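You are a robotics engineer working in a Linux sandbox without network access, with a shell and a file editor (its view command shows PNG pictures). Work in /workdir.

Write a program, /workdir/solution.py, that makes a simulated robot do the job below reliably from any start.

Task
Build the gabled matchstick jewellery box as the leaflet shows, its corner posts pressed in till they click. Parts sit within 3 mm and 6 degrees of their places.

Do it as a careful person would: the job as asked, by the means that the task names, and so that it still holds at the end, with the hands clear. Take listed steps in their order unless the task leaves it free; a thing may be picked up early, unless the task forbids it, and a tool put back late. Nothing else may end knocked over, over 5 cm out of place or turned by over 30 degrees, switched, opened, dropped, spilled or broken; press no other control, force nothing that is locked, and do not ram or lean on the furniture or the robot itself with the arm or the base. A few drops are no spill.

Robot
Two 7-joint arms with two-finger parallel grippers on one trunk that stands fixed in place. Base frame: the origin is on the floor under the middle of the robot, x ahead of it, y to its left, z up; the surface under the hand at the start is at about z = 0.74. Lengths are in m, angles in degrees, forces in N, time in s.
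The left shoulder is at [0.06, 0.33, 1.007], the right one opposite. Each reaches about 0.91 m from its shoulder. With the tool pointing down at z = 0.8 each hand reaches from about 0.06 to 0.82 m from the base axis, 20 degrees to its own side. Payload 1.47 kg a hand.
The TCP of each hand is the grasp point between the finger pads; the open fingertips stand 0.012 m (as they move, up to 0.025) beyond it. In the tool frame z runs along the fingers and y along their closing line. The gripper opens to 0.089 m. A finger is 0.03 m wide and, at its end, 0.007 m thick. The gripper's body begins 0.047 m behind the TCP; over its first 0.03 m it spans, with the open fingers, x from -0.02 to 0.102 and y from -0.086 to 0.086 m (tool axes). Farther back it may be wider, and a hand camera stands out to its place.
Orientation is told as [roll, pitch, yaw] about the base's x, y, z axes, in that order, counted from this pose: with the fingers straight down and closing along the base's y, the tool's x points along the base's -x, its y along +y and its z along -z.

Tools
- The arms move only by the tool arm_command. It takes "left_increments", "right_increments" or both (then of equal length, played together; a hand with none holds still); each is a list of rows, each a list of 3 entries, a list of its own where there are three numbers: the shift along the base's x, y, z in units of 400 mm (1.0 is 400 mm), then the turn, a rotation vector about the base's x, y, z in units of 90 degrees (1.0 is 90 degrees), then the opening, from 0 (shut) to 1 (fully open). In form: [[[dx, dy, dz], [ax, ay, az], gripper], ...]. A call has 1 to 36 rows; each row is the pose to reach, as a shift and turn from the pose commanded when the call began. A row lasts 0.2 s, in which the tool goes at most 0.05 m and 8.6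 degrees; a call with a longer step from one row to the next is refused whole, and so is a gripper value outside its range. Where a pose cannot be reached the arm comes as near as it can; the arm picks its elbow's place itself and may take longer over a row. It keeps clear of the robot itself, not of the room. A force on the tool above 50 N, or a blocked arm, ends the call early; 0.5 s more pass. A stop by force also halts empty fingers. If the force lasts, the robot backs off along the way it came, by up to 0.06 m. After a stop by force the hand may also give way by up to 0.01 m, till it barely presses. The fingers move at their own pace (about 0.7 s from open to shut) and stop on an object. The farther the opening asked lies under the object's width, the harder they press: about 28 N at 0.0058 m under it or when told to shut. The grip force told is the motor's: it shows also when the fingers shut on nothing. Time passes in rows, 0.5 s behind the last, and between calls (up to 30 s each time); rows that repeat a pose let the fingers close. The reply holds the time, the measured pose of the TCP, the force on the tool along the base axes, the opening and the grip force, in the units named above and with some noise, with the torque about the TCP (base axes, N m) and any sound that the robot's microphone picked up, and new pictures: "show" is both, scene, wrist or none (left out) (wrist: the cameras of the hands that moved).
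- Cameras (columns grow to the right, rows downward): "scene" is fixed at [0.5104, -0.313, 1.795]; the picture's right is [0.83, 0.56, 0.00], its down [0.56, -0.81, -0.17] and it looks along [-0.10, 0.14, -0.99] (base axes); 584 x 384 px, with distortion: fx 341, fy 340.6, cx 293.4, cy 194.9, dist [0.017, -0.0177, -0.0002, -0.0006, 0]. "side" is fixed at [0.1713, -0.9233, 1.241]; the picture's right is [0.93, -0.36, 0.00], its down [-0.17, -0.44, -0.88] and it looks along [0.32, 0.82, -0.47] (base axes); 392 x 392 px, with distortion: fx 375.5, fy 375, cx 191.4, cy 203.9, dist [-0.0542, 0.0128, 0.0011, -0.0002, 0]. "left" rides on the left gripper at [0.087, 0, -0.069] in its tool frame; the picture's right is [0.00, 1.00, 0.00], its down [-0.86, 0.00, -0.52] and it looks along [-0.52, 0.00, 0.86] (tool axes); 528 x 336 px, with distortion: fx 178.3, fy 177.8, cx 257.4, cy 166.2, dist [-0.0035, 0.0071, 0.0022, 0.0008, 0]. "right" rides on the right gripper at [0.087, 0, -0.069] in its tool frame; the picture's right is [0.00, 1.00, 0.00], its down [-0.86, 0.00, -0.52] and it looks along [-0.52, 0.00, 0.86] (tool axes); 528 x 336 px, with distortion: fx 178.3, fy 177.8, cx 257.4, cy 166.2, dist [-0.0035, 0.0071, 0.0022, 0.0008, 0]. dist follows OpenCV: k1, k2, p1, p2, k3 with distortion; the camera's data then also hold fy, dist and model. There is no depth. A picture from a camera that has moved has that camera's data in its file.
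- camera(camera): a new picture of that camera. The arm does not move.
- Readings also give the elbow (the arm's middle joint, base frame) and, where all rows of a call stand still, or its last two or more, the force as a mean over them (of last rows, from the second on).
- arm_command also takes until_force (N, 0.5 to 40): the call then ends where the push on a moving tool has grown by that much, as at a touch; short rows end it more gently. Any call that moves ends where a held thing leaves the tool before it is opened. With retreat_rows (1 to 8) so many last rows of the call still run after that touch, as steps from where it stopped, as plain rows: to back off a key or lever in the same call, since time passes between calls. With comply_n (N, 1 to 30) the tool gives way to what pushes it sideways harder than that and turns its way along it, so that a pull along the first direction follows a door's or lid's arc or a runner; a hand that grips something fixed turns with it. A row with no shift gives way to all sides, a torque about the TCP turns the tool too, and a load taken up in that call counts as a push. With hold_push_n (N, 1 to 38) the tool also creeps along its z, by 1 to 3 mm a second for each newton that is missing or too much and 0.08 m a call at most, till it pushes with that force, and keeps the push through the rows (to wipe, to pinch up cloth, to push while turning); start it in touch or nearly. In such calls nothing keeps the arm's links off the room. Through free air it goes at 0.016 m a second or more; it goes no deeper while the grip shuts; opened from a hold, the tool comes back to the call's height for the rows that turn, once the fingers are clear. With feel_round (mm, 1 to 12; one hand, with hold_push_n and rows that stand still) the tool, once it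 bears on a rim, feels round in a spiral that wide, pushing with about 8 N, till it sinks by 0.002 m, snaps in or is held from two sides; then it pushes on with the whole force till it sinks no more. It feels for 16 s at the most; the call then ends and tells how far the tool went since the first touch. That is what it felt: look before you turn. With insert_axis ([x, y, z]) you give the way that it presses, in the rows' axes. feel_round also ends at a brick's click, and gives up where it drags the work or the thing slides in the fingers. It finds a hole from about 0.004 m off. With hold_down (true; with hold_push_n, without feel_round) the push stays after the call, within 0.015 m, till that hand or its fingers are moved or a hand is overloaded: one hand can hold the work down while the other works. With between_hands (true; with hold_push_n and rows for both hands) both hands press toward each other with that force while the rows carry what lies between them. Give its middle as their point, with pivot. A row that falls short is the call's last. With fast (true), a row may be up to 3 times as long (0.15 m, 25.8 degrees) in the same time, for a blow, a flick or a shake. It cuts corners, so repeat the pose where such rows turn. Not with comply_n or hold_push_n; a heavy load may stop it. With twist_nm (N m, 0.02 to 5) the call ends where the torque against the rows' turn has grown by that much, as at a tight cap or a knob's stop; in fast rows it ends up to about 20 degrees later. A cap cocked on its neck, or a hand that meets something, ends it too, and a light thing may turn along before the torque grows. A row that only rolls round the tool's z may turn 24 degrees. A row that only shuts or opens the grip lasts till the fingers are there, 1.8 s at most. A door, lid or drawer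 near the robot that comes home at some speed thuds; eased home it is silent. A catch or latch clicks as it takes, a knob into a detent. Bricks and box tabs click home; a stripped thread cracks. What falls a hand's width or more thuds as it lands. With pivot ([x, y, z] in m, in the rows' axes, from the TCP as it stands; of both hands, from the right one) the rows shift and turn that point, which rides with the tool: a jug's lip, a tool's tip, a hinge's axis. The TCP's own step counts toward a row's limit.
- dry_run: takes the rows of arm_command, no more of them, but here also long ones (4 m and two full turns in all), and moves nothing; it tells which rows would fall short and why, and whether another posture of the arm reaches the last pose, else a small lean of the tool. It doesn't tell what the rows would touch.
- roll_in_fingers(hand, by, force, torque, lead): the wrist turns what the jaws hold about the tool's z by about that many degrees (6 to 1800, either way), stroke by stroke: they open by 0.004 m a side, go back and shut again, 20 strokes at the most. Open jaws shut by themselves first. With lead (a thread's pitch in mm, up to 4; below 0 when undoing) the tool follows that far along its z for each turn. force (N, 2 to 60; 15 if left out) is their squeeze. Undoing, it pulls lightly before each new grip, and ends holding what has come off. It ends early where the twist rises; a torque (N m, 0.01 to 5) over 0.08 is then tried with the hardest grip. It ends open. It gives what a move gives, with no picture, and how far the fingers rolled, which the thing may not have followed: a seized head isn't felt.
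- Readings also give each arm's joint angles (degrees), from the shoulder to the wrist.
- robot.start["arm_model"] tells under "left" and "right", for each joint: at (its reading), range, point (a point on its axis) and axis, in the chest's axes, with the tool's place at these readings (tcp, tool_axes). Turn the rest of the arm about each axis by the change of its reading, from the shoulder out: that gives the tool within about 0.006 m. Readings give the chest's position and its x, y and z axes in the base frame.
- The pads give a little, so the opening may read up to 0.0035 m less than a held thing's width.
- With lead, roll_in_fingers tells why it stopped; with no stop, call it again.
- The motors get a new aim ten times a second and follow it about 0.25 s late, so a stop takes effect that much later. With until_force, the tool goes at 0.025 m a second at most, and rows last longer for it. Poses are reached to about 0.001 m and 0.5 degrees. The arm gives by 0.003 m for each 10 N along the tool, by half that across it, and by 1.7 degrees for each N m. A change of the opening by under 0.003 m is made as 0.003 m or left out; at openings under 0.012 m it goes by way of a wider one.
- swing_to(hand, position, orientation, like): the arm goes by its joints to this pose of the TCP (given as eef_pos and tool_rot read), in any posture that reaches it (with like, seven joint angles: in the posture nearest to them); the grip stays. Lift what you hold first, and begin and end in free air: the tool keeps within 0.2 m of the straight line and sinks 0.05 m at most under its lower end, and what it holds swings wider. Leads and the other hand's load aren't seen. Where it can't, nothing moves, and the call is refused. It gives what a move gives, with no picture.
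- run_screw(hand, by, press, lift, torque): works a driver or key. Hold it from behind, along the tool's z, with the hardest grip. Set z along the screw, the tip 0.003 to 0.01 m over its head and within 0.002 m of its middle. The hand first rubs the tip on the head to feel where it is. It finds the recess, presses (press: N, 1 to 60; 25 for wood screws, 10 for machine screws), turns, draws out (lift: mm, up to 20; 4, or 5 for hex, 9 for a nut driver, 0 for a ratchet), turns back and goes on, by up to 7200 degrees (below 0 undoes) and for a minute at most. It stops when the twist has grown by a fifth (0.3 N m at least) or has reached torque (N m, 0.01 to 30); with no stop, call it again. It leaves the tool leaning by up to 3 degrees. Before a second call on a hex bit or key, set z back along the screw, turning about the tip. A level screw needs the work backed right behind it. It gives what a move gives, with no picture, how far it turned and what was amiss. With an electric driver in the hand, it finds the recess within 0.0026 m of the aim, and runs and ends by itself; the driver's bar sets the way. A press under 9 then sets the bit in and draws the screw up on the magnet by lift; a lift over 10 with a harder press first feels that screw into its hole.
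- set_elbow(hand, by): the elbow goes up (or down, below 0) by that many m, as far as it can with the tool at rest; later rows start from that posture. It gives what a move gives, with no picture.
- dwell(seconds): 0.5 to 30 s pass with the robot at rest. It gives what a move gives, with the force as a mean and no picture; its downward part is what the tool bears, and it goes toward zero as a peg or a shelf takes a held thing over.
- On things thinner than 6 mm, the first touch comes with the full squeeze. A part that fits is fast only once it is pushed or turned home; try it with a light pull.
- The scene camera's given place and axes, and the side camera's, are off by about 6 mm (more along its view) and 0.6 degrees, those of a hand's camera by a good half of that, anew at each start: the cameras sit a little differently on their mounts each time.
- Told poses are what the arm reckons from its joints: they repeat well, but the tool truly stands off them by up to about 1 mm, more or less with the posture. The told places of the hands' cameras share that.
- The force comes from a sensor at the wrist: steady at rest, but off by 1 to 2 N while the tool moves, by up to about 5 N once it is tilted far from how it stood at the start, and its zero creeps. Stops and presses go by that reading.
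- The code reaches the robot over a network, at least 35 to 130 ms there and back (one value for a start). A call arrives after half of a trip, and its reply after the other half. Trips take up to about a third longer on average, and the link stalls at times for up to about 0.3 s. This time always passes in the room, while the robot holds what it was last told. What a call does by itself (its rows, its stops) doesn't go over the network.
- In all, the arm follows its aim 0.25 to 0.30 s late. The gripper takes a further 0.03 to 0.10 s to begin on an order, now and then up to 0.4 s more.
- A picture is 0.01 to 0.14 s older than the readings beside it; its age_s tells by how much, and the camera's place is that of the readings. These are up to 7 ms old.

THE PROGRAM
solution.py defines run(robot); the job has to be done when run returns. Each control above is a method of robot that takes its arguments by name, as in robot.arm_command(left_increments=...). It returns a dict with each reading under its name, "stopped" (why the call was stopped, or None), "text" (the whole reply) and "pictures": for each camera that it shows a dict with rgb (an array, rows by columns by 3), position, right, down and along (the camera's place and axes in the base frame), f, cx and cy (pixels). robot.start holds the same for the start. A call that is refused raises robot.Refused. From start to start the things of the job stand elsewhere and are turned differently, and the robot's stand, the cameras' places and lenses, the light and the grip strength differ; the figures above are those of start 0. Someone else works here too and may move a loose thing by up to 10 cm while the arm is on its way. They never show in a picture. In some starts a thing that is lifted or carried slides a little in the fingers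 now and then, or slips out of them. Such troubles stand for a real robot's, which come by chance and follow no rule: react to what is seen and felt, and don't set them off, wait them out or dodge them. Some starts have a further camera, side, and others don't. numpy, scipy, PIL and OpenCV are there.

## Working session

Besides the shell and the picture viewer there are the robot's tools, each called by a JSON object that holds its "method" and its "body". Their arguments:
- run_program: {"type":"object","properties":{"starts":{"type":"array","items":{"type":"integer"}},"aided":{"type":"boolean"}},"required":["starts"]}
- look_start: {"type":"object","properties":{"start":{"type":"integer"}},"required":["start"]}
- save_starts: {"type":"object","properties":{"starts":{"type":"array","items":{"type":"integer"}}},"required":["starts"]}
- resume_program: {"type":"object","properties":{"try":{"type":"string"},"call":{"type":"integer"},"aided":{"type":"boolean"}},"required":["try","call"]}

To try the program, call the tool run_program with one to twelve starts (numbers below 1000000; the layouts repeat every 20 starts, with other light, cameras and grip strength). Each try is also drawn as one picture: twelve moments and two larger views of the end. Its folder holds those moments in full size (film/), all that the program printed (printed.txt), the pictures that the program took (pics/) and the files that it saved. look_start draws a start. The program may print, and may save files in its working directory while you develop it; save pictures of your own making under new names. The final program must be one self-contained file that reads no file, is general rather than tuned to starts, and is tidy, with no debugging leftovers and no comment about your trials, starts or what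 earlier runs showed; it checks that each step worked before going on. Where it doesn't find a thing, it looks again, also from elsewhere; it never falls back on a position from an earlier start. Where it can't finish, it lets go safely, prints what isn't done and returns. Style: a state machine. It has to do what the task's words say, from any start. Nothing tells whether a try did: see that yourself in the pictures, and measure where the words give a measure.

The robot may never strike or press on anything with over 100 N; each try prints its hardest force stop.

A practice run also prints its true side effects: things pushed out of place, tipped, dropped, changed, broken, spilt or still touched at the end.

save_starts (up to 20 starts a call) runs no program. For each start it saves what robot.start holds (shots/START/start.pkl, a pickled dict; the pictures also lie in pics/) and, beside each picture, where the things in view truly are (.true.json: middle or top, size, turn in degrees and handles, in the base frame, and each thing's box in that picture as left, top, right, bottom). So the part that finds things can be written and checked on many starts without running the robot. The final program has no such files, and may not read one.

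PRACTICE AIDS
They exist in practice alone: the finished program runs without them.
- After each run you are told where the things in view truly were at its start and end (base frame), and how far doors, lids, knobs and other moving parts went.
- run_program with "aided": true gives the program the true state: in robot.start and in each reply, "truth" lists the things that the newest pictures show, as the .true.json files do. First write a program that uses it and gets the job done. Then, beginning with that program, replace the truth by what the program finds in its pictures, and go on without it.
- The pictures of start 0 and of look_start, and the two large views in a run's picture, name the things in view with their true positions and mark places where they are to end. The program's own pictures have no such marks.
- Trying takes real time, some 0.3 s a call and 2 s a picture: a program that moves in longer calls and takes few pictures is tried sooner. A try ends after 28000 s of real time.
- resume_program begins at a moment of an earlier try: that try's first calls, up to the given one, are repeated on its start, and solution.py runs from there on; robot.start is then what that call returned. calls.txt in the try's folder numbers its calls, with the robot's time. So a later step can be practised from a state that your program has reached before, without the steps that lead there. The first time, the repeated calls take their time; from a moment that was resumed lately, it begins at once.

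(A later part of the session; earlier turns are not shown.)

```bash
cd /workdir && cat src/00_head.py src/10_geometry.py src/15_shape.py src/20_parts.py
```

```text
import functools
import itertools

import cv2
import numpy as np
from scipy import ndimage
from scipy.spatial import ConvexHull
from scipy.spatial.transform import Rotation


# --------------------------------------------------------------------------
# Poses and solids. Lengths are in mm, angles in degrees, poses are 4 x 4.
# --------------------------------------------------------------------------

EX, EY, EZ = np.eye(3)


def unit(v):
    return v / (np.linalg.norm(v, axis=-1, keepdims=True) + 1e-12)


def turn(vector):
    """Rotation matrix of a rotation vector in degrees."""
    return cv2.Rodrigues(np.radians(np.asarray(vector, float)))[0]


def turn_of(rotation):
    """Rotation vector in degrees of a rotation matrix."""
    return Rotation.from_matrix(rotation).as_rotvec(degrees=True)


def pose(position=(0, 0, 0), rotation=np.eye(3)):
    result = np.eye(4)
    result[:3, :3] = rotation
    result[:3, 3] = position
    return result


def placed(x=0.0, y=0.0, z=0.0, yaw=0.0):
    return pose((x, y, z), turn(EZ * yaw))


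def inverse(frame):
    return pose(-frame[:3, :3].T @ frame[:3, 3], frame[:3, :3].T)


def trued(frame):
    """The pose without the rounding errors that long chains of products leave in its axes."""
    axes = frame[:3, :3]
    return pose(frame[:3, 3], axes @ (1.5 * np.eye(3) - 0.5 * axes.T @ axes))


def carry(frame, points):
    return np.asarray(points, float) @ frame[:3, :3].T + frame[:3, 3]


def carry_all(frames, points):
    """The same points carried by each of many poses."""
    return points @ frames[:, :3, :3].transpose(0, 2, 1) + frames[:, None, :3, 3]


def raised(frame, height):
    return placed(z=height) @ frame


def twist(step):
    """Pose of a small step: three shifts and a rotation vector."""
    return pose(step[:3], turn(step[3:]))


def step_of(frame):
    return np.r_[frame[:3, 3], turn_of(frame[:3, :3])]


def gap(one, other):
    """Distance and angle between two poses."""
    step = step_of(inverse(one) @ other)
    return np.linalg.norm(step[:3]), np.linalg.norm(step[3:])


class Solid:
    """Convex solid between two polygons with the same number of corners."""

    def __init__(self, first, second, paint):
        first, second = np.array(first, float), np.array(second, float)
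        count = len(first)
        self.paint = paint
        self.corners = np.vstack([first, second])
        self.middle = self.corners.mean(0)
        self.radius = np.linalg.norm(self.corners - self.middle, axis=1).max()
        ring = np.arange(count)
        after = np.roll(ring, -1)
        self.faces = [ring, ring + count] + [np.array([a, b, b + count, a + count]) for a, b in zip(ring, after)]
        self.edges = np.vstack([np.c_[ring, after], np.c_[ring, after] + count, np.c_[ring, ring + count]])
        self.edge_faces = np.vstack([np.c_[ring * 0, ring + 2], np.c_[ring * 0 + 1, ring + 2],
                                     np.c_[np.roll(ring, 1) + 2, ring + 2]])
        normals = []
        for face in self.faces:
            loop = self.corners[face]
            normal = unit(np.cross(loop, np.roll(loop, -1, 0)).sum(0))
            normals.append(normal * np.sign(normal @ (loop.mean(0) - self.middle)))
        self.normals = np.array(normals)
        self.offsets = np.array([n @ self.corners[f[0]] for n, f in zip(self.normals, self.faces)])

    def moved(self, frame):
        corners = carry(frame, self.corners)
        return Solid(*np.split(corners, 2), self.paint)

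    def holds(self, points, margin=0.0):
        return np.all(self.normals @ points.T <= self.offsets[:, None] + margin, 0)

    def skin(self, spacing):
        """Points spread over the surface."""
        def between(one, other):
            count = int(np.ceil(np.linalg.norm(other - one, axis=-1).max() / spacing))
            return np.linspace(one, other, count + 1)

        first, second = np.split(self.corners, 2)
        rims = np.vstack([between(np.array([first[k - 1], second[k - 1]]), np.array([first[k], second[k]]))[1:]
                          for k in range(len(first))])
        sheets = [between(rims[:, 0], rims[:, 1])] + [between(rim, rim * 0 + rim.mean(0))[1:, ::2]
                                                      for rim in (rims[:, 0], rims[:, 1])]
        return np.vstack([sheet.reshape(-1, 3) for sheet in sheets])

    def tops(self, frame, xs, ys):
        """Heights of the solid over a grid, once it is carried by the frame; -inf beside it."""
        normals = self.normals @ frame[:3, :3].T
        offsets = self.offsets + normals @ frame[:3, 3]
        upward = np.where(np.abs(normals[:, 2]) < 1e-4, 1e-4, normals[:, 2])
        levels = np.array([(d - n[0] * xs[:, None] - n[1] * ys) / u for n, d, u in zip(normals, offsets, upward)])
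        top = levels[upward > 0].min(0)
        return np.where(top >= levels[upward < 0].max(0), top, -np.inf)


def prism(outline, axis, span, paint):
    """Outline in the two other axes, drawn out along one axis."""
    return Solid(*[np.insert(np.array(outline, float), axis, end, 1) for end in span], paint)


def box(xs, ys, zs, paint):
    """Box from three spans; a single number is a span about zero."""
    xs, ys, zs = [(-s, s) if np.isscalar(s) else s for s in (xs, ys, zs)]
    return prism([(xs[0], ys[0]), (xs[1], ys[0]), (xs[1], ys[1]), (xs[0], ys[1])], 2, zs, paint)


def cone(radii, zs, paint, at=(0, 0), sides=16):
    angles = np.arange(sides) * 2 * np.pi / sides
    rings = [np.c_[at[0] + r * np.cos(angles), at[1] + r * np.sin(angles), np.full(sides, z)]
             for r, z in zip(radii, zs)]
    return Solid(*rings, paint)


def repeated(solids, *yaws):
    """The solids, and copies of them turned about z."""
    return solids + [s.moved(placed(yaw=yaw)) for yaw in yaws for s in solids]


def mirrored(solids, axis):
    flip = np.eye(4)
    flip[axis, axis] = -1
    return solids + [s.moved(flip) for s in solids]




class Shape:
    """A rigid thing made of convex solids, and of lines printed on it."""

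    def __init__(self, solids, lines=(), spacing=4.0):
        self.solids = solids
        self.spacing = spacing
        self.corners = np.vstack([s.corners for s in solids])
        self.starts = np.cumsum([0] + [len(s.corners) for s in solids[:-1]])
        lines = np.array(lines, float).reshape(-1, 2, 3)
        self.edge_ends = np.vstack([s.corners[s.edges] for s in solids] + [lines])
        self.edge_normals = np.vstack([s.normals[s.edge_faces] for s in solids] + [np.tile(EZ, (len(lines), 2, 1))])
        self.edge_offsets = np.einsum("efk,ek->ef", self.edge_normals, self.edge_ends[:, 0])
        self.edge_line = np.arange(len(self.edge_ends)) >= len(self.edge_ends) - len(lines)
        self.edge_smooth = (np.prod(self.edge_normals, 1).sum(1) > 0.8) & ~self.edge_line
        self.low, self.high = self.corners.min(0), self.corners.max(0)
        self.middle = (self.low + self.high) / 2

    def skin(self):
        return np.vstack([s.skin(7) for s in self.solids])

    def core(self):
        points = np.vstack([s.middle + 0.8 * (s.skin(5) - s.middle) for s in self.solids])
        return points[np.random.default_rng(0).permutation(len(points))[:300]]

    def holds(self, points, margin=0.0):
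        """Which points lie in the thing or within the margin of it."""
        within = np.abs(points - self.middle) < (self.high - self.low) / 2 + margin
        result = within[..., 0] & within[..., 1] & within[..., 2]
        near = points[result]
        result[result] = np.any([s.holds(near, margin) for s in self.solids], 0)
        return result


class Body:
    """A shape at a pose."""

    def __init__(self, shape, frame):
        self.shape, self.pose = shape, frame

    @property
    def middle(self):
        return carry(self.pose, self.shape.middle)

    @property
    def corners(self):
        return carry(self.pose, self.shape.corners)


# Paints, with their colours on faces that look up and on upright faces.
NOTHING, HAND, TABLE, GREEN, WOOD, BEECH, RED, BLUE, VELVET, WALNUT, DARK = range(11)
LIT = np.array([(160, 160, 162), (20, 20, 20), (215, 212, 208), (42, 100, 72), (225, 190, 135), (205, 150, 100),
                (160, 40, 30), (28, 55, 140), (125, 35, 45), (120, 78, 58), (45, 30, 15)], float)
SHADED = np.array([(160, 160, 162), (20, 20, 20), (150, 148, 145), (20, 55, 38), (125, 92, 50), (115, 70, 35),
                   (100, 22, 18), (15, 28, 85), (70, 15, 22), (48, 26, 14), (45, 30, 15)], float)
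GRID_LINE = np.array([30, 45, 40], np.float32)


# --------------------------------------------------------------------------
# The kit. Each part is drawn as it sits in the box, with y along the box.
# --------------------------------------------------------------------------

class Kind(Shape):
    """A sort of part.

    likes:   rotation vectors that, about its middle, leave it the same
    rests:   rotation vectors that lay it as it can lie, the usual way first
    pinches: where the fingers can take it: closing axis, the solid they press on, a point to aim at,
             and the frame of these if it is not the part's own
    stroke:  how far it goes straight down into its seat
    """

    def __init__(self, name, solids, likes=(), rests=(), pinches=(), stroke=0.0, rack=None):
        super().__init__(solids, spacing=3.0)
        self.name, self.stroke, self.rack = name, stroke, rack
        self.pinches = [(*pinch, np.eye(4))[:4] for pinch in pinches]
        self.likes = np.array([pose(self.middle - turn(v) @ self.middle, turn(v)) for v in [(0, 0, 0), *likes]])
        self.rests = [turn(v) for v in [(0, 0, 0), *rests]]


class Part(Body):
    def __init__(self, kind, frame):
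        super().__init__(kind, frame)
        self.kind = kind
        self.vague = False
        self.seat = None

    @property
    def flat(self):
        """Whether it lies level, the usual way up."""
        return (self.pose @ self.kind.likes)[:, 2, 2].max() > 0.998

    @property
    def level(self):
        """Whether it lies level on any of its sides."""
        return max((self.pose @ self.kind.likes)[:, 2, :3].dot(rest[2]).max() for rest in self.kind.rests) > 0.998


def rack(length, slot, width, height):
    return Shape(repeated([box(length + 5, (slot, width), (0, height), BEECH),
                           box((length + 0.7, length + 5), slot, (0, height), BEECH)], 180))


def base_kind():
    body = (-16, 0)
    ends = [box(58.7, (85.2, 96.1), body, WOOD), box(37.3, (74.8, 85.2), body, WOOD),
            box(25.5, (64.6, 74.8), body, WOOD), box(25.5, (22.4, 29.3), body, WOOD),
            box(60.3, (96.1, 97.7), (-3.5, -0.4), RED), box(60.3, (96.1, 97.7), (-16, -3.5), WOOD),
            box(58.7, (74.8, 85.2), (-16, -9.5), DARK), box(36.4, (98.3, 110.3), (-16, -7), BEECH)]
    sides = [box((25.5, 58.7), 74.8, body, WOOD), *mirrored([box((47.7, 58.7), (74.8, 85.2), body, WOOD)], 1),
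             box((58.7, 60.3), 96.1, (-3.5, -0.4), RED), box((58.7, 60.3), 96.1, (-16, -3.5), WOOD),
             box((60.7, 72.6), 58.8, (-16, -7), BEECH)]
    return Kind("base", repeated(ends + sides, 180) + [box(25.5, 64.6, (-16, -10), WOOD)], likes=[EZ * 180])


def post_kind():
    corner = (3.25, 8.9)
    solids = repeated([box(corner, corner, (0, 71.3), WOOD), box(corner, corner, (71.3, 74.2), RED)], 90, 180, 270)
    solids += [box(5, 5, (0, 73.4), WALNUT), box(5, 5, (73.4, 74.4), BEECH), box(4.85, 4.85, (-7.8, 0), WALNUT),
               Solid(*[[(s, s, z), (-s, s, z), (-s, -s, z), (s, -s, z)] for s, z in ((4.85, -7.8), (3.7, -9))], WALNUT)]
    return Kind("post", solids, likes=[EZ * 90, EZ * 180, EZ * 270], rests=[EX * 90],
                pinches=[(0, box(9, 9, (0, 72), WOOD), (0, 0, 52))], stroke=9,
                rack=Shape([box(14.3, 26, (-10, 0), BEECH)]))


def wall_kind(name, length):
    solids = [box(length, 2.5, zs, paint) for zs, paint in (((0, 3), RED), ((3, 71.6), WOOD), ((71.6, 74.6), RED))]
    face, whole = box(length, 2.5, (3, 72), WOOD), box(length, 2.5, (0, 74.6), WOOD)
    pinches = [(1, face, (x * length, 0, 58)) for x in (0, 0.3, 0.6)] + [(1, face, (length - 8, 0, z)) for z in (37, 60)]
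    pinches += [(2, whole, (0, 0, 37))]
    pinches += [(2, whole, (35, 0, 37))] if length > 40 else [(0, whole, (0, 0, z)) for z in (37, 54)]
    return Kind(name, solids, likes=[EX * 180, EY * 180, EZ * 180], rests=[EX * 90], pinches=pinches, stroke=75,
                rack=rack(length, 3.2, 9.3, 11.7))


def dish_kind():
    solids = [box(22.7, 14.7, (0, 1), WOOD), box(22.7, 14.7, (1, 8.2), BLUE)]
    for zs, paint in (((0, 20.6), WOOD), ((20.6, 23.5), BLUE)):
        solids += repeated([box((22.7, 24.9), 16.9, zs, paint), box(22.7, (14.7, 16.9), zs, paint)], 180)
    body = box(25, 17, (0, 23), WOOD)
    return Kind("dish", solids, likes=[EZ * 180], rests=[EX * 90, EY * 90, EX * 180],
                pinches=[(0, body, (0, 0, 16)), (1, body, (0, 0, 16))], stroke=10)


def cushion_kind():
    body = box(25, 22, (0, 19.8), WALNUT)
    return Kind("cushion", [body, box(22.5, 19.5, (19.8, 22.4), VELVET)], likes=[EZ * 180],
                rests=[EX * 90, EY * 90, EX * 180], pinches=[(0, body, (0, 0, 16)), (1, body, (0, 0, 16))], stroke=10)


def lid_kind():
    handle = box(7, 27.5, (5, 32.7), BEECH)
    halves = [box((64, 65.7), 98.3, (0, 10), WOOD), box((65.7, 67.9), 98.3, (0, 8), WOOD),
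              box((65.7, 67.9), 98.3, (8, 10.9), RED),
              box(30, (64.8, 68.7), (5, 12.5), BEECH), box(30, (79.1, 83), (5, 12.5), BEECH)]
    return Kind("lid", [box(64, 98.3, (0, 5), WOOD), box(39.2, 70.2, (-4, 0), WOOD), handle] + repeated(halves, 180),
                likes=[EZ * 180], rests=[EY * 155], stroke=4,
                pinches=[(0, handle, (0, 0, 20)), (2, box((62, 68), 60, (0, 10.5), WOOD), (64, 0, 5.2))])


def gable_kind():
    fan = (1.9, 4.6)
    backing = [(-56.2, 0), (56.2, 0), (56.2, 2.8), (0, 42.3), (-56.2, 2.8)]
    solids = [prism([(-63.4, 0), (63.4, 0), (63.4, 6.5), (0, 50.8), (-63.4, 6.5)], 1, fan, WOOD),
              prism(backing, 1, (-4.6, 1.9), WOOD),
              *mirrored([prism([(63.4, 6.5), (63.4, 9), (0, 53.3), (0, 50.8)], 1, fan, RED)], 0)]
    pinches = [(1, prism(backing, 1, (-4.7, 4.7), WOOD), (x, 0, 28 - abs(x) / 3)) for x in (0, 30, -30)]
    return Kind("gable", solids, rests=[EX * 90, EX * -90], stroke=7.5, rack=rack(63.4, 5.2, 11.3, 8.9),
                pinches=pinches + [(2, box(8, 4.7, (0, 53), WOOD), (0, 0, 26.5))])


def roof_kind():
    dormer = prism([(18.6, 4.9), (6.7, 21.5), (-19.5, 4.9)], 1, (-11.9, 11.9), WOOD)
    solids = [box(32.8, 74.3, (0, 4.9), WOOD), dormer, box((4.2, 7.7), 11.9, (20, 22.2), RED),
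              *mirrored([box((32.8, 36.1), 74.3, (0, 4.9), RED)], 0)]
    pinches = [(1, dormer, (3, 0, 12))] + [(0, box(36, 74, (0, 4.9), WOOD), (0, y, 2.5)) for y in (0, 45, -45)]
    return Kind("roof panel", solids, rests=[EX * 166, EX * -166], pinches=pinches, stroke=9)


def ridge_kind():
    fin, blade = box(3.5, 73.6, (8.8, 24.7), WOOD), box((-7, 2.3), 73, 1.7, WOOD)
    halves = [prism([(1.5, 8.5), (9.8, 2.7), (9.8, 6.1), (1.5, 11.9)], 1, (-73.6, 73.6), WOOD),
              prism([(9.8, 2.7), (11.8, 1.8), (11.8, 4.7), (9.8, 6.1)], 1, (-73.6, 73.6), RED),
              box((9.5, 9.8), 0.15, (0.3, 0.6), WOOD), cone((2.5, 2.5), (24.7, 34.7), BEECH, (0, 58))]
    pinches = [(0, fin, (0, y, 19)) for y in (0, 30)]
    pinches += [(2, blade, (-3, y, 0), pose((9.8, 0, 4), turn(EY * 35))) for y in (30, -30)]
    return Kind("ridge", [fin] + repeated(halves, 180), likes=[EZ * 180], rests=[EY * 107], pinches=pinches, stroke=6)


def finial_kind():
    outline = [(7.9, 0), (7.9, 10.6), (5.7, 14.3), (6.1, 16.9), (1, 23)]
    solids = [cone(*zip(*pair), RED) for pair in zip(outline, outline[1:])]
    return Kind("finial", solids, likes=[EZ * yaw for yaw in range(15, 360, 15)], rests=[EX * 90],
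                pinches=[(1, box(2, 7.8, (1, 10.6), RED), (0, 0, 7)), (2, box(2, 2, (0, 23), RED), (0, 0, 11.5))],
                stroke=10)


BASE, POST, DISH, CUSHION, LID = base_kind(), post_kind(), dish_kind(), cushion_kind(), lid_kind()
LONG_WALL, END_WALL = wall_kind("long wall", 74.4), wall_kind("end wall", 36.9)
GABLE, ROOF, RIDGE, FINIAL = gable_kind(), roof_kind(), ridge_kind(), finial_kind()


class Seat:
    """The place of a part on the part that carries it."""

    def __init__(self, kind, carrier, place):
        self.kind, self.carrier, self.place = kind, carrier, place

    @property
    def step(self):
        return next(number for number, seats in enumerate(LEAFLET) if self in seats)


def pair(kind, carrier, place):
    return [Seat(kind, carrier, placed(yaw=yaw) @ place) for yaw in (0, 180)]


LEAFLET = (pair(POST, BASE, placed(42.5, 80)) + pair(POST, BASE, placed(42.5, -80)),
           pair(DISH, BASE, placed(0, 47, -10)) + [Seat(CUSHION, BASE, placed(0, 0, -10))],
           pair(LONG_WALL, BASE, placed(42.5, 0, 0, 90)),
           pair(END_WALL, BASE, placed(0, 80)),
           [Seat(LID, BASE, placed(z=75))],
           pair(GABLE, LID, placed(0, 73.9, 5)),
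           pair(ROOF, LID, pose((30.5, 0, 26.3), turn(EY * 35))),
           [Seat(RIDGE, LID, placed(z=44.9))],
           pair(FINIAL, RIDGE, placed(0, 58, 24.7)))

TABLE_HEIGHT, BOARD_HEIGHT = 740.0, 751.0
PLAIN_BOARD = Shape([box(160, 410, (-1, 0), GREEN), box(160, 410, (-11, -1), WOOD)], spacing=8.0)
BOARD = Shape(PLAIN_BOARD.solids, [[(x, -400, 0), (x, 400, 0)] for x in range(-150, 151, 20)]
              + [[(-150, y, 0), (150, y, 0)] for y in range(-400, 401, 20)], spacing=8.0)
TABLE_TOP = Shape([box((-200, 600), 620, (-40, -11), TABLE)])
LEAFLET_SPACE = Shape([prism([(190, 0), (190, 20), (330, 260), (480, 260), (480, 0)], 1, (-400, 400), NOTHING)])
UNSEEN_SPACE = Shape([box(220, 480, (0, 100), NOTHING)])
```

```bash
cd /workdir && cat src/30_vision.py src/35_finding.py
```

```text
# --------------------------------------------------------------------------
# Pictures: drawing the models, matching their edges, fitting poses.
# --------------------------------------------------------------------------

CONTRAST = np.array([[1.0, -1.0, 0.0], [0.3, 0.3, -0.6], [0.15, 0.15, 0.15]], np.float32)
PROFILE = np.arange(-11, 12) * 0.5
WINDOW = slice(4, 18)


class View:
    """A picture with its camera. Pixel places are those of an ideal pinhole, from the axis."""

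    def __init__(self, picture, mount=np.eye(4)):
        axes = np.column_stack([picture[k] for k in ("right", "down", "along")])
        self.told = pose(np.array(picture["position"]) * 1000, Rotation.from_matrix(axes).as_matrix())
        self.pose = self.told @ mount
        self.rgb = np.asarray(picture["rgb"], np.float32)
        self.f = float(picture["f"])
        self.scale = np.array([self.f, picture.get("fy", self.f)])
        self.centre = np.array([picture["cx"], picture["cy"]], float)
        self.dist = np.array(picture.get("dist", np.zeros(5)), float)
        self.hands = []

    @property
    def eye(self):
        return self.pose[:3, 3]

    def project(self, points):
        local = (points - self.eye) @ self.pose[:3, :3]
        depth = local[..., 2]
        return self.f * local[..., :2] / np.maximum(depth, 1.0)[..., None], depth

    def rays(self, places):
        return np.concatenate([places / self.f, np.ones_like(places[..., :1])], -1) @ self.pose[:3, :3].T

    def pixels(self, places):
        x, y = places[..., 0] / self.f, places[..., 1] / self.f
        k1, k2, p1, p2, k3 = self.dist
        r2 = np.minimum(x * x + y * y, 4.0)
        radial = 1 + r2 * (k1 + r2 * (k2 + r2 * k3))
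        bent = np.stack([x * radial + 2 * p1 * x * y + p2 * (r2 + 2 * x * x),
                         y * radial + p1 * (r2 + 2 * y * y) + 2 * p2 * x * y], -1)
        return bent * self.scale + self.centre

    def inside(self, places, margin=0.0):
        pixels = self.pixels(places)
        return np.all((pixels > margin) & (pixels < np.array(self.rgb.shape[1::-1]) - 1 - margin), -1)

    def colours(self, places):
        """Colours at a two-dimensional array of places."""
        return cv2.remap(self.rgb, self.pixels(places).astype(np.float32), None, cv2.INTER_CUBIC,
                         borderMode=cv2.BORDER_REPLICATE)


def draw(view, places, bodies):
    """What the models put at these places: colour, depth, index of the body and paint."""
    flat = places.reshape(-1, 2)
    rays = view.rays(flat)
    depth = np.full(len(flat), np.inf)
    owner = np.full(len(flat), -1)
    paint = np.full(len(flat), NOTHING)
    upward = np.zeros(len(flat))
    order = np.argsort(flat[:, 0])
    columns = flat[order, 0]
    for index, body in enumerate(bodies):
        rotation = body.pose[:3, :3]
        eye = (view.eye - body.pose[:3, 3]) @ rotation
        shape = body.shape
        spots, depths = view.project(carry(body.pose, shape.corners))
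        lows, highs = np.minimum.reduceat(spots, shape.starts), np.maximum.reduceat(spots, shape.starts)
        cut = np.minimum.reduceat(depths, shape.starts) < 1
        lows[cut], highs[cut] = -np.inf, np.inf
        begins, ends = np.searchsorted(columns, lows[:, 0]), np.searchsorted(columns, highs[:, 0])
        for k in np.flatnonzero((ends > begins) & (np.maximum.reduceat(depths, shape.starts) > 1)):
            chosen = order[begins[k]:ends[k]]
            rows = flat[chosen, 1]
            chosen = chosen[(rows >= lows[k, 1]) & (rows <= highs[k, 1])]
            if not len(chosen):
                continue
            solid = shape.solids[k]
            normals = solid.normals @ rotation.T
            slope = normals @ rays[chosen].T
            meet = (solid.offsets - solid.normals @ eye)[:, None] / np.where(slope == 0, 1e-12, slope)
            entries = np.where(slope < 0, meet, -np.inf)
            entry = entries.max(0)
            hit = (entry < np.where(slope < 0, np.inf, meet).min(0)) & (entry > 0) & (entry < depth[chosen])
            chosen = chosen[hit]
            depth[chosen], owner[chosen], paint[chosen] = entry[hit], index, solid.paint
            upward[chosen] = normals[entries[:, hit].argmax(0), 2]
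    light = np.clip(upward, 0, 1)[:, None]
    points = view.eye + rays * np.minimum(depth, 2000)[:, None]
    shadow = sum(np.exp(-np.sum((points - carry(hand.pose, -10 * EZ)) ** 2, 1) / 42 ** 2) for hand in view.hands)
    sky = 1 - 0.85 * np.clip(shadow, 0, 1)[..., None]
    colour = (light * sky * LIT[paint] + (1 - light) * (0.6 + 0.4 * sky) * SHADED[paint]).astype(np.float32)
    size = places.shape[:-1]
    return colour.reshape(size + (3,)), depth.reshape(size), owner.reshape(size), paint.reshape(size)


def edge_samples(view, body, spacing):
    """Points along the edges of a body that face the camera, about evenly spread in the picture."""
    shape = body.shape
    eye = carry(inverse(body.pose), view.eye)
    facing = shape.edge_normals @ eye > shape.edge_offsets
    usable = np.where(shape.edge_smooth, facing[:, 0] != facing[:, 1], facing.any(1))
    ends = carry(body.pose, shape.edge_ends)
    middles = carry(body.pose, shape.edge_ends.mean(1))
    lengths = np.linalg.norm(ends[:, 1] - ends[:, 0], axis=1)
    pitch = spacing * np.maximum(np.linalg.norm(middles - view.eye, axis=1), 60) / view.f
    counts = np.maximum(np.round(lengths / pitch), 1).astype(int) * usable
    edge = np.repeat(np.arange(len(counts)), counts)
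    share = (np.arange(len(edge)) - np.repeat(np.cumsum(counts) - counts, counts) + 0.5) / counts[edge]
    along = ends[edge, 1] - ends[edge, 0]
    points = ends[edge, 0] + share[:, None] * along
    places, depth = view.project(points)
    tangent = view.project(points + unit(along) * 0.1)[0] - places
    keep = (depth > 15) & view.inside(places, 6) & (np.linalg.norm(tangent, axis=1) * depth / view.f > 0.025)
    return edge[keep], share[keep], points[keep], places[keep], depth[keep], unit(tangent[keep])


def match_edges(view, body, bodies, reach, spacing):
    """Finds the body's edges in the picture, up to `reach` pixels from where they are expected."""
    edge, share, points, places, depth, tangent = edge_samples(view, body, spacing)
    keep = draw(view, places, bodies)[1] > depth - 0.7
    edge, share, points, places, tangent = [a[keep] for a in (edge, share, points, places, tangent)]
    if not len(edge):
        return None
    normal = tangent[:, ::-1] * (1, -1)
    colour, _, owner, paint = draw(view, places[:, None] + (PROFILE[:, None] + 0.25) * normal[:, None], bodies)
    line = body.shape.edge_line[edge]
    colour[line, 10:12] += GRID_LINE
    lit = view.colours(places[:, None] + PROFILE[WINDOW, None] * normal[:, None]).mean((1, 2))
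    colour *= np.clip(1.3 * lit / colour[:, WINDOW].mean((1, 2)), 0.2, 1)[:, None, None]
    expected = cv2.GaussianBlur(colour, (9, 1), 2.0, borderType=cv2.BORDER_REPLICATE) @ CONTRAST.T
    expected = np.diff(expected, axis=1)[:, WINDOW] * np.hanning(16)[1:-1, None] ** 0.5
    strength = np.linalg.norm(expected, axis=(1, 2))
    own_step = np.linalg.norm((colour[:, 11] - colour[:, 10]) @ CONTRAST.T, axis=1)
    keep = np.where(line, (paint == GREEN).all(1), own_step > 12) & (paint[:, WINDOW] != HAND).all(1)
    keep &= (owner[:, 10:12] == bodies.index(body)).any(1)
    edge, share, points, places, tangent, normal, expected, strength, line = [
        a[keep] for a in (edge, share, points, places, tangent, normal, expected, strength, line)]
    if not len(edge):
        return None
    half = int(reach * 2)
    across = (np.arange(-7 - half, 8 + half)[:, None] * 0.5 + 0.25) * normal[:, None]
    seen = np.mean([view.colours(places[:, None] + across + t * tangent[:, None]) for t in (-1.3, 0, 1.3)], 0)
    slopes = np.lib.stride_tricks.sliding_window_view(np.diff(seen @ CONTRAST.T, axis=1), 14, axis=1)
    response = np.einsum("nsck,nkc->ns", slopes, expected) / strength[:, None]
    energy = np.sqrt(np.einsum("nsck,k->ns", slopes ** 2, np.hanning(16)[1:-1]))
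    likeness = response / np.hypot(energy, np.where(line, 0.5, 0.15 * strength + 1.0)[:, None])
    peak = (response[:, 1:-1] >= response[:, :-2]) & (response[:, 1:-1] > response[:, 2:])
    nearness = 1 - 0.15 * (np.arange(1 - half, half) / half) ** 2
    merit = np.where(peak, likeness[:, 1:-1] * nearness, -1)
    rows, best = np.arange(len(edge)), merit.argmax(1) + 1
    before, top, after = [response[rows, best + k] for k in (-1, 0, 1)]
    shift = (best - half + 0.5 * (before - after) / np.minimum(before - 2 * top + after, -1e-6)) * 0.5
    weight = np.clip((merit.max(1) - 0.5) / 0.35, 0, 1)
    shift[weight == 0] = 0
    return dict(view=view, body=body, edge=edge, share=share, points=carry(inverse(body.pose), points),
                normal=normal, target=np.sum(places * normal, 1) + shift, weight=weight)


def misfit(match):
    """Distances in pixels between the model's edges and those found, and their slopes by a world shift."""
    view = match["view"]
    points = carry(match["body"].pose, match["points"])
    places, depth = view.project(points)
    along = np.sum(places * match["normal"], 1)
    slope = np.c_[view.f * match["normal"], -along] / depth[:, None] @ view.pose[:3, :3].T
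    return along - match["target"], slope, points


class Unknown:
    """A rigid move of some bodies or views, in the axes of a frame, with its expected spread."""

    def __init__(self, movers, spread, frame=None):
        self.movers = movers
        self.frames = [m.pose.copy() if frame is None else frame.copy() for m in movers]
        self.spread = np.array(spread, float)
        self.step = np.zeros(6)
        self.error = self.spread.copy()

    def slopes(self, match, slope, points):
        result = np.zeros((len(points), 6))
        for mover, frame in zip(self.movers, self.frames):
            if mover is match["body"] or mover is match["view"]:
                moment = np.cross(points - carry(frame, self.step[:3]), slope) * np.pi / 180
                result += np.c_[slope @ frame[:3, :3], moment @ frame[:3, :3]] * (1 if mover is match["body"] else -1)
        return result

    def advance(self, change):
        before = twist(self.step)
        self.step = np.r_[self.step[:3] + change[:3], turn_of(turn(change[3:]) @ before[:3, :3])]
        for mover, frame in zip(self.movers, self.frames):
            mover.pose = trued(frame @ twist(self.step) @ inverse(before) @ inverse(frame) @ mover.pose)


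def adjust(matches, unknowns, scale):
    """Moves the unknowns till the matched edges fit; `scale` is the misfit in pixels that counts as stray."""
    for tolerance in scale * np.array([2.0, 1.4, 1.0, 1.0]):
        spread = np.concatenate([u.spread for u in unknowns])
        normal = np.diag(spread ** -2.0)
        pull = np.concatenate([u.step for u in unknowns]) / spread ** 2
        for match in matches:
            residual, slope, points = misfit(match)
            jacobian = np.hstack([u.slopes(match, slope, points) for u in unknowns])
            crowd = np.bincount(match["edge"])[match["edge"]]
            weight = match["weight"] / (1 + (residual / tolerance) ** 2) ** 2 / (0.4 ** 2 + crowd * 0.12 ** 2)
            normal += jacobian.T @ (jacobian * weight[:, None])
            pull += jacobian.T @ (residual * weight)
        covariance = np.linalg.inv(normal)
        for unknown, change, error in zip(unknowns, np.split(-covariance @ pull, len(unknowns)),
                                          np.split(np.sqrt(np.diag(covariance)), len(unknowns))):
            unknown.advance(change)
            unknown.error = error


def fit(views, targets, bodies, unknowns, reaches, settled=()):
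    """Fits the unknowns to the edges of the targets and to matches made before; returns the last matches."""
    matches = []
    for reach in reaches:
        matches = [match_edges(view, body, bodies + view.hands, reach, body.shape.spacing)
                   for view in views for body in targets]
        matches = [m for m in matches if m is not None]
        adjust(matches + list(settled), unknowns, 0.3 * reach)
    return matches


def support(matches, body):
    """The share and the number of the body's edge samples that lie on edges in the pictures."""
    good = [(m["weight"] > 0.3) & (np.abs(misfit(m)[0]) < 0.9) for m in matches if m["body"] is body]
    good = np.concatenate(good) if good else np.zeros(0, bool)
    return good.sum() / max(len(good), 1), int(good.sum())




def evidence(matches, body):
    """The number of the body's edge samples that were found, less a part of those that were not."""
    share, count = support(matches, body)
    return count - 0.45 * count * (1 / share - 1) if count else -np.inf
# --------------------------------------------------------------------------
# Finding parts: several pictures vote on what fills each small cube of space.
# --------------------------------------------------------------------------

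WOODEN, REDDISH, BLUISH, BARE = range(4)
TINT = np.full(len(LIT), WOODEN)
TINT[[RED, VELVET]], TINT[BLUE], TINT[[NOTHING, TABLE, GREEN]] = REDDISH, BLUISH, BARE
FLAT, FREE = np.array([3, 3, 0.1, 0.05, 0.05, 6]), np.array([3, 3, 3, 6, 6, 6])


def tints(rgb):
    """How much each pixel looks like wood, red, blue, or the bare mat or table."""
    def ramp(value, low, high):
        return np.clip((value - low) / (high - low), 0, 1)

    r, g, b = np.moveaxis(rgb, -1, 0)
    warm = ramp((r - b) / (r + b + 10), 0.1, 0.18) * ramp(r - g, -6, 4)
    red = warm * ramp((r - 2 * g + b) / (r + 20), 0.08, 0.35)
    blue = ramp((b - np.maximum(r, g)) / (b + 15), 0.1, 0.3)
    return np.stack([warm - red, red, blue, (1 - np.maximum(warm, blue)) * ramp(g, 12, 24)], -1)


class Stance:
    """A way for a kind of part to lie, with points that tell it: on its marks, its wood, inside it and around it."""

    def __init__(self, kind, rest, racked):
        def some(points, count):
            return points[random.permutation(len(points))[:count]] @ rest

        self.kind, self.rest, self.racked = kind, rest, racked
        self.period = max(360 / np.sum(kind.likes[:, :3, :3] @ rest[2] @ rest[2] > 0.99), 180 * self.racked)
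        solids = kind.solids + (kind.rack.solids if self.racked else [])
        corners = np.vstack([s.corners for s in solids]) @ rest.T
        low, high = corners.min(0), corners.max(0)
        self.foot, self.radius = low[2], np.linalg.norm(high[:2] - low[:2]) / 2
        xs, ys = [np.arange(low[k], high[k], 0.7) for k in (0, 1)]
        tops = np.array([s.tops(pose(rotation=rest), xs, ys) for s in solids])
        surface = np.dstack([*np.meshgrid(xs, ys, indexing="ij"), tops.max(0) - 0.7])
        tint = np.where(np.isfinite(surface[..., 2]), TINT[[s.paint for s in solids]][tops.argmax(0)], BARE)
        mark = BLUISH if (tint == BLUISH).any() else REDDISH
        random = np.random.default_rng(0)
        cloud = random.uniform(np.r_[low[:2] - 9, low[2] + 2], np.r_[high[:2] + 9, high[2] + 2], (8000, 3))
        outside = np.min([(cloud @ rest @ s.normals.T - s.offsets).max(1) for s in solids], 0)
        hull = ConvexHull(kind.corners).equations
        around = (outside > 4) & (outside < 9) & ((cloud @ rest @ hull[:, :3].T + hull[:, 3]).max(1) > 3)
        self.probes = [(mark, some(surface[tint == mark], 50)), (WOODEN, some(surface[tint == WOODEN], 40)),
                       (BARE, some(cloud[outside < 0], 60)), (BARE, some(cloud[around], 70))]

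    def score(self, mean):
        """How well the part is borne out, from 0 to 1, given the mean of a tint over some of its points."""
        mark, wood, inside, around = [mean(tint, points) if len(points) else 0.6 for tint, points in self.probes]
        return (0.3 + 0.7 * np.sqrt(mark)) * (0.4 + 0.6 * wood) * (1 - inside) ** 2 * (0.2 + 0.8 * around)


@functools.cache
def stances(kind, effort):
    """The ways to look for a part: as it is laid out, also on its other sides, or leaning on something."""
    usual = [Stance(kind, kind.rests[0], kind.rack is not None)]
    if effort == 0:
        return usual + [Stance(kind, rest, False) for rest in kind.rests[1:] if kind is FINIAL]
    if effort == 1:
        return usual + [Stance(kind, rest, False) for rest in kind.rests[kind.rack is None:]]
    seen, leaning = [rest[2] for rest in kind.rests], []
    for rest, tilt in itertools.product(kind.rests, np.vstack([np.outer((30, -30, 60, -60), axis) for axis in (EX, EY)])):
        rotation = turn(tilt) @ rest
        if (kind.likes[:, :3, :3] @ rotation[2] @ np.transpose(seen)).max() < 0.95:
            seen.append(rotation[2])
            leaning.append(Stance(kind, rotation, False))
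    return leaning


class Volume:
    """A block of cubes; each has its mean tints over the views, and how bare it looks in the barest."""

    CELL = 2.0

    def __init__(self, views, low, high):
        self.low = np.array(low, float)
        self.size = np.ceil((high - self.low) / self.CELL).astype(int)
        sums = np.zeros((self.size[2], self.size[1], self.size[0], 4), np.float32)
        bare = np.zeros(sums.shape[:-1], np.float32)
        for view in views:
            places = np.stack(np.meshgrid(*[np.arange(n) for n in view.rgb.shape[1::-1]]), -1) - view.centre
            hands = cv2.dilate((draw(view, places[::4, ::4], view.hands)[2] >= 0).astype(np.uint8), np.ones((3, 3)))
            clear = view.inside(places) & (np.kron(hands, np.ones((4, 4)))[:len(places), :places.shape[1]] == 0)
            tint = tints(view.colours(places))
            weight = clear * np.maximum(-unit(view.rays(places))[..., 2] - 0.4, 0)
            votes = (np.dstack([tint[..., :BARE], np.ones_like(weight)]) * weight[..., None]).astype(np.float32)
            barest = cv2.erode((tint[..., BARE] * (weight > 0)).astype(np.float32), np.ones((3, 3)))
            lens = np.array([[view.f, 0, view.centre[0]], [0, view.f, view.centre[1]], [0, 0, 1]]) @ view.pose[:3, :3].T
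            for k in range(self.size[2]):
                layer = lens @ np.column_stack([EX * self.CELL, EY * self.CELL,
                                                self.low + EZ * k * self.CELL - view.eye])
                warp = dict(M=layer, dsize=tuple(self.size[:2]), flags=cv2.INTER_LINEAR | cv2.WARP_INVERSE_MAP)
                sums[k] += cv2.warpPerspective(votes, **warp)
                np.maximum(bare[k], cv2.warpPerspective(barest, **warp), out=bare[k])
        bare[sums[..., BARE] == 0] = 1
        sums /= np.maximum(sums[..., BARE:], 0.4)
        sums[..., BARE] = bare
        self.cubes = np.ascontiguousarray(np.moveaxis(sums, -1, 0))

    def at(self, tint, points):
        index = np.clip(((points - self.low) / self.CELL + 0.5).astype(np.int32), 0, self.size - 1)
        return self.cubes[tint][index[..., 2], index[..., 1], index[..., 0]]

    def claim(self, body):
        """Takes a known body out of the vote."""
        first = np.clip((body.corners.min(0) - 6 - self.low) // self.CELL, 0, self.size).astype(int)
        last = np.clip((body.corners.max(0) + 8 - self.low) // self.CELL, 0, self.size).astype(int)
        index = np.mgrid[first[0]:last[0], first[1]:last[1], first[2]:last[2]].reshape(3, -1).T
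        x, y, z = index[body.shape.holds(carry(inverse(body.pose), self.low + index * self.CELL), 2.5)].T
        self.cubes[:BARE, z, y, x] = 0
        self.cubes[BARE, z, y, x] = np.maximum(self.cubes[BARE, z, y, x], 0.7)

    def guesses(self, stance, levels, count):
        """The best poses of a part that lies flat on one of these levels, by trying every place and turn."""
        @functools.cache
        def layer(tint, k):
            sheet = self.cubes[tint, np.clip(k, 0, self.size[2] - 1)]
            sheet = sheet if tint == BARE else cv2.dilate(sheet, np.ones((3, 3)))
            return np.pad(sheet[::2, ::2], rim, constant_values=tint == BARE)

        def mean(tint, points):
            offsets = np.round(((points - middle) @ rotation.T + EZ * (height - self.low[2])) / self.CELL / (2, 2, 1))
            total = np.zeros((rows, columns), np.float32)
            for x, y, z in offsets.astype(int) + (rim, rim, 0):
                total += layer(tint, z)[y:y + rows, x:x + columns]
            return total / len(points)

        middle = stance.kind.middle
        rim = int(stance.radius / self.CELL / 2) + 8
        columns, rows = (self.size[:2] + 1) // 2
        peaks = []
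        for level, yaw in itertools.product(levels, np.arange(0, stance.period, min(250 / stance.radius, 20))):
            rotation, height = turn(EZ * yaw) @ stance.rest, level - stance.foot + stance.rest[2] @ middle
            scores = stance.score(mean)
            for y, x in np.argwhere((scores == cv2.dilate(scores, np.ones((5, 5)))) & (scores > 0.08)):
                centre = np.r_[self.low[:2] + np.array([x, y]) * 2 * self.CELL, height]
                peaks.append((scores[y, x], Part(stance.kind, pose(centre - rotation @ middle, rotation))))
        chosen = []
        for _, part in sorted(peaks, key=lambda peak: -peak[0])[:600]:
            if len(chosen) < count and not any(same(part, other, 12, 25) for other in chosen):
                chosen.append(part)
        return chosen

    def improve(self, stance, frame, freedom):
        """Climbs from a guess by random steps; returns the score and the pose."""
        random = np.random.default_rng(0)
        middle = stance.kind.middle
        scale = (freedom > 1) * np.repeat([1, 60 / stance.radius], 3)
        for size in np.repeat([3.0, 2.0, 1.2, 0.7], 3):
            steps = random.normal(size=(100, 6)) * size * scale * (random.random((100, 6)) < 0.6)
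            steps[0] = 0
            poses = np.tile(np.eye(4), (len(steps), 1, 1))
            poses[:, :3, :3] = Rotation.from_rotvec(steps[:, 3:], degrees=True).as_matrix() @ frame[:3, :3]
            poses[:, :3, 3] = carry(frame, middle) + steps[:, :3] - poses[:, :3, :3] @ middle
            sunk = np.maximum(TABLE_HEIGHT - carry_all(poses, stance.kind.corners)[..., 2].min(1), 0)
            scores = stance.score(lambda tint, points: self.at(tint, carry_all(poses, points)).mean(1)) - 0.03 * sunk
            frame = poses[scores.argmax()]
        return scores.max(), frame


def astray(part, frame):
    """Distance and angle between a part and a pose, whichever of its like sides it shows."""
    cosine = (np.einsum("kab,ab->k", (part.pose @ part.kind.likes)[:, :3, :3], frame[:3, :3]).max() - 1) / 2
    return np.linalg.norm(part.middle - carry(frame, part.kind.middle)), np.degrees(np.arccos(min(cosine, 1)))


def same(part, other, distance, angle):
    return all(np.array(astray(part, other.pose)) < (distance, angle))


def overlap(part, other):
    """Whether a good share of the part would lie inside the other body."""
    return other.shape.holds(carry(inverse(other.pose) @ part.pose, part.shape.core)).mean() > 0.15


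def confirm(views, bodies, scene, spread, reaches):
    """Fits some bodies, as one, to their edges in the views; returns the share of the first one's edges found."""
    middle = bodies[0].middle
    nearest = sorted(views, key=lambda view: np.linalg.norm(view.eye - middle))[:5]
    others = [body for body in scene if body not in bodies]
    matches = fit(nearest, bodies, others + bodies, [Unknown(bodies, spread, pose(middle))], reaches)
    share, count = support(matches, bodies[0])
    return share * min(count / 20, 1)


def gain(views, part, scene):
    """Where the part would change the colours in the views, how much better it explains them; from -1 to 1."""
    points = carry(part.pose, part.shape.core)
    scene = [body for body in scene if body is not part]
    total, weight = 0.0, 10.0
    for view in views:
        places, depth = view.project(points)
        places = places[(depth > 0) & view.inside(places)]
        if len(places):
            _, _, owner, paint = draw(view, places, [part] + scene + view.hands)
            seen, rows = tints(view.colours(places[None])[0]), np.flatnonzero(owner == 0)
            with_it, without = TINT[paint[rows]], TINT[draw(view, places, scene)[3][rows]]
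            total += np.sum(seen[rows, with_it] - seen[rows, without])
            weight += np.sum(np.where(with_it == without, 0.1, 1))
    return total / weight


def bearing(part, relief):
    """From 0 to 1, how well the part lies on the things beneath it: neither in them nor in the air."""
    sunk = np.mean(relief.headroom(carry(part.pose, part.shape.core), 0) < -2.5)
    borne = relief.headroom(carry(part.pose, part.shape.skin), 2).min() < 4
    return max(1 - 2.5 * sunk, 0) * (1 if borne else 0.6)


def proposals(kind, count, volume, levels, effort, hints):
    """Poses in which a part may lie, each with whether it stands in its rack and how it is free to move."""
    for hint in [hint for hint in hints if hint.kind is kind]:
        yield hint.pose, False, FREE / 2
        yield volume.improve(Stance(kind, hint.pose[:3, :3], False), hint.pose, FREE)[1], False, FREE
    for stance in stances(kind, effort):
        guesses = volume.guesses(stance, [BOARD_HEIGHT] if stance.racked else levels, 2 * count + 3)
        freedoms = [FLAT] if stance.racked else [FREE] if effort > 1 else [FLAT, FREE]
        for guess, freedom in itertools.product(guesses, freedoms):
            score, frame = volume.improve(stance, guess.pose, freedom)
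            if score > 0.1:
                yield frame, stance.racked, freedom


def find(kind, count, proposed, views, scene, relief):
    """Up to `count` parts of a kind that are not yet in the scene, each followed by its rack if it has one."""
    tried = []
    for frame, racked, freedom in proposed:
        bodies = [Part(kind, frame)] + [Body(kind.rack, frame) for _ in range(racked)]
        if not any(same(bodies[0], other[0], 2, 5) for _, other in tried):
            share = confirm(views, bodies, scene, freedom, (4, 3, 2, 1.5))
            better = gain(views, bodies[0], scene)
            merit = (share - 0.06 * (freedom is not FLAT)) * (0.3 + better) * (racked or bearing(bodies[0], relief))
            if share > 0.5 and better > 0.15 and merit > 0.22:
                tried.append((merit, bodies))
            TRACE(kind, merit, share, better, bodies[0])
    found = []
    for _, bodies in sorted(tried, key=lambda entry: -entry[0]):
        if len(found) < count and not any(overlap(bodies[0], other) for other in scene + sum(found, [])):
            found.append(bodies)
    return found
```

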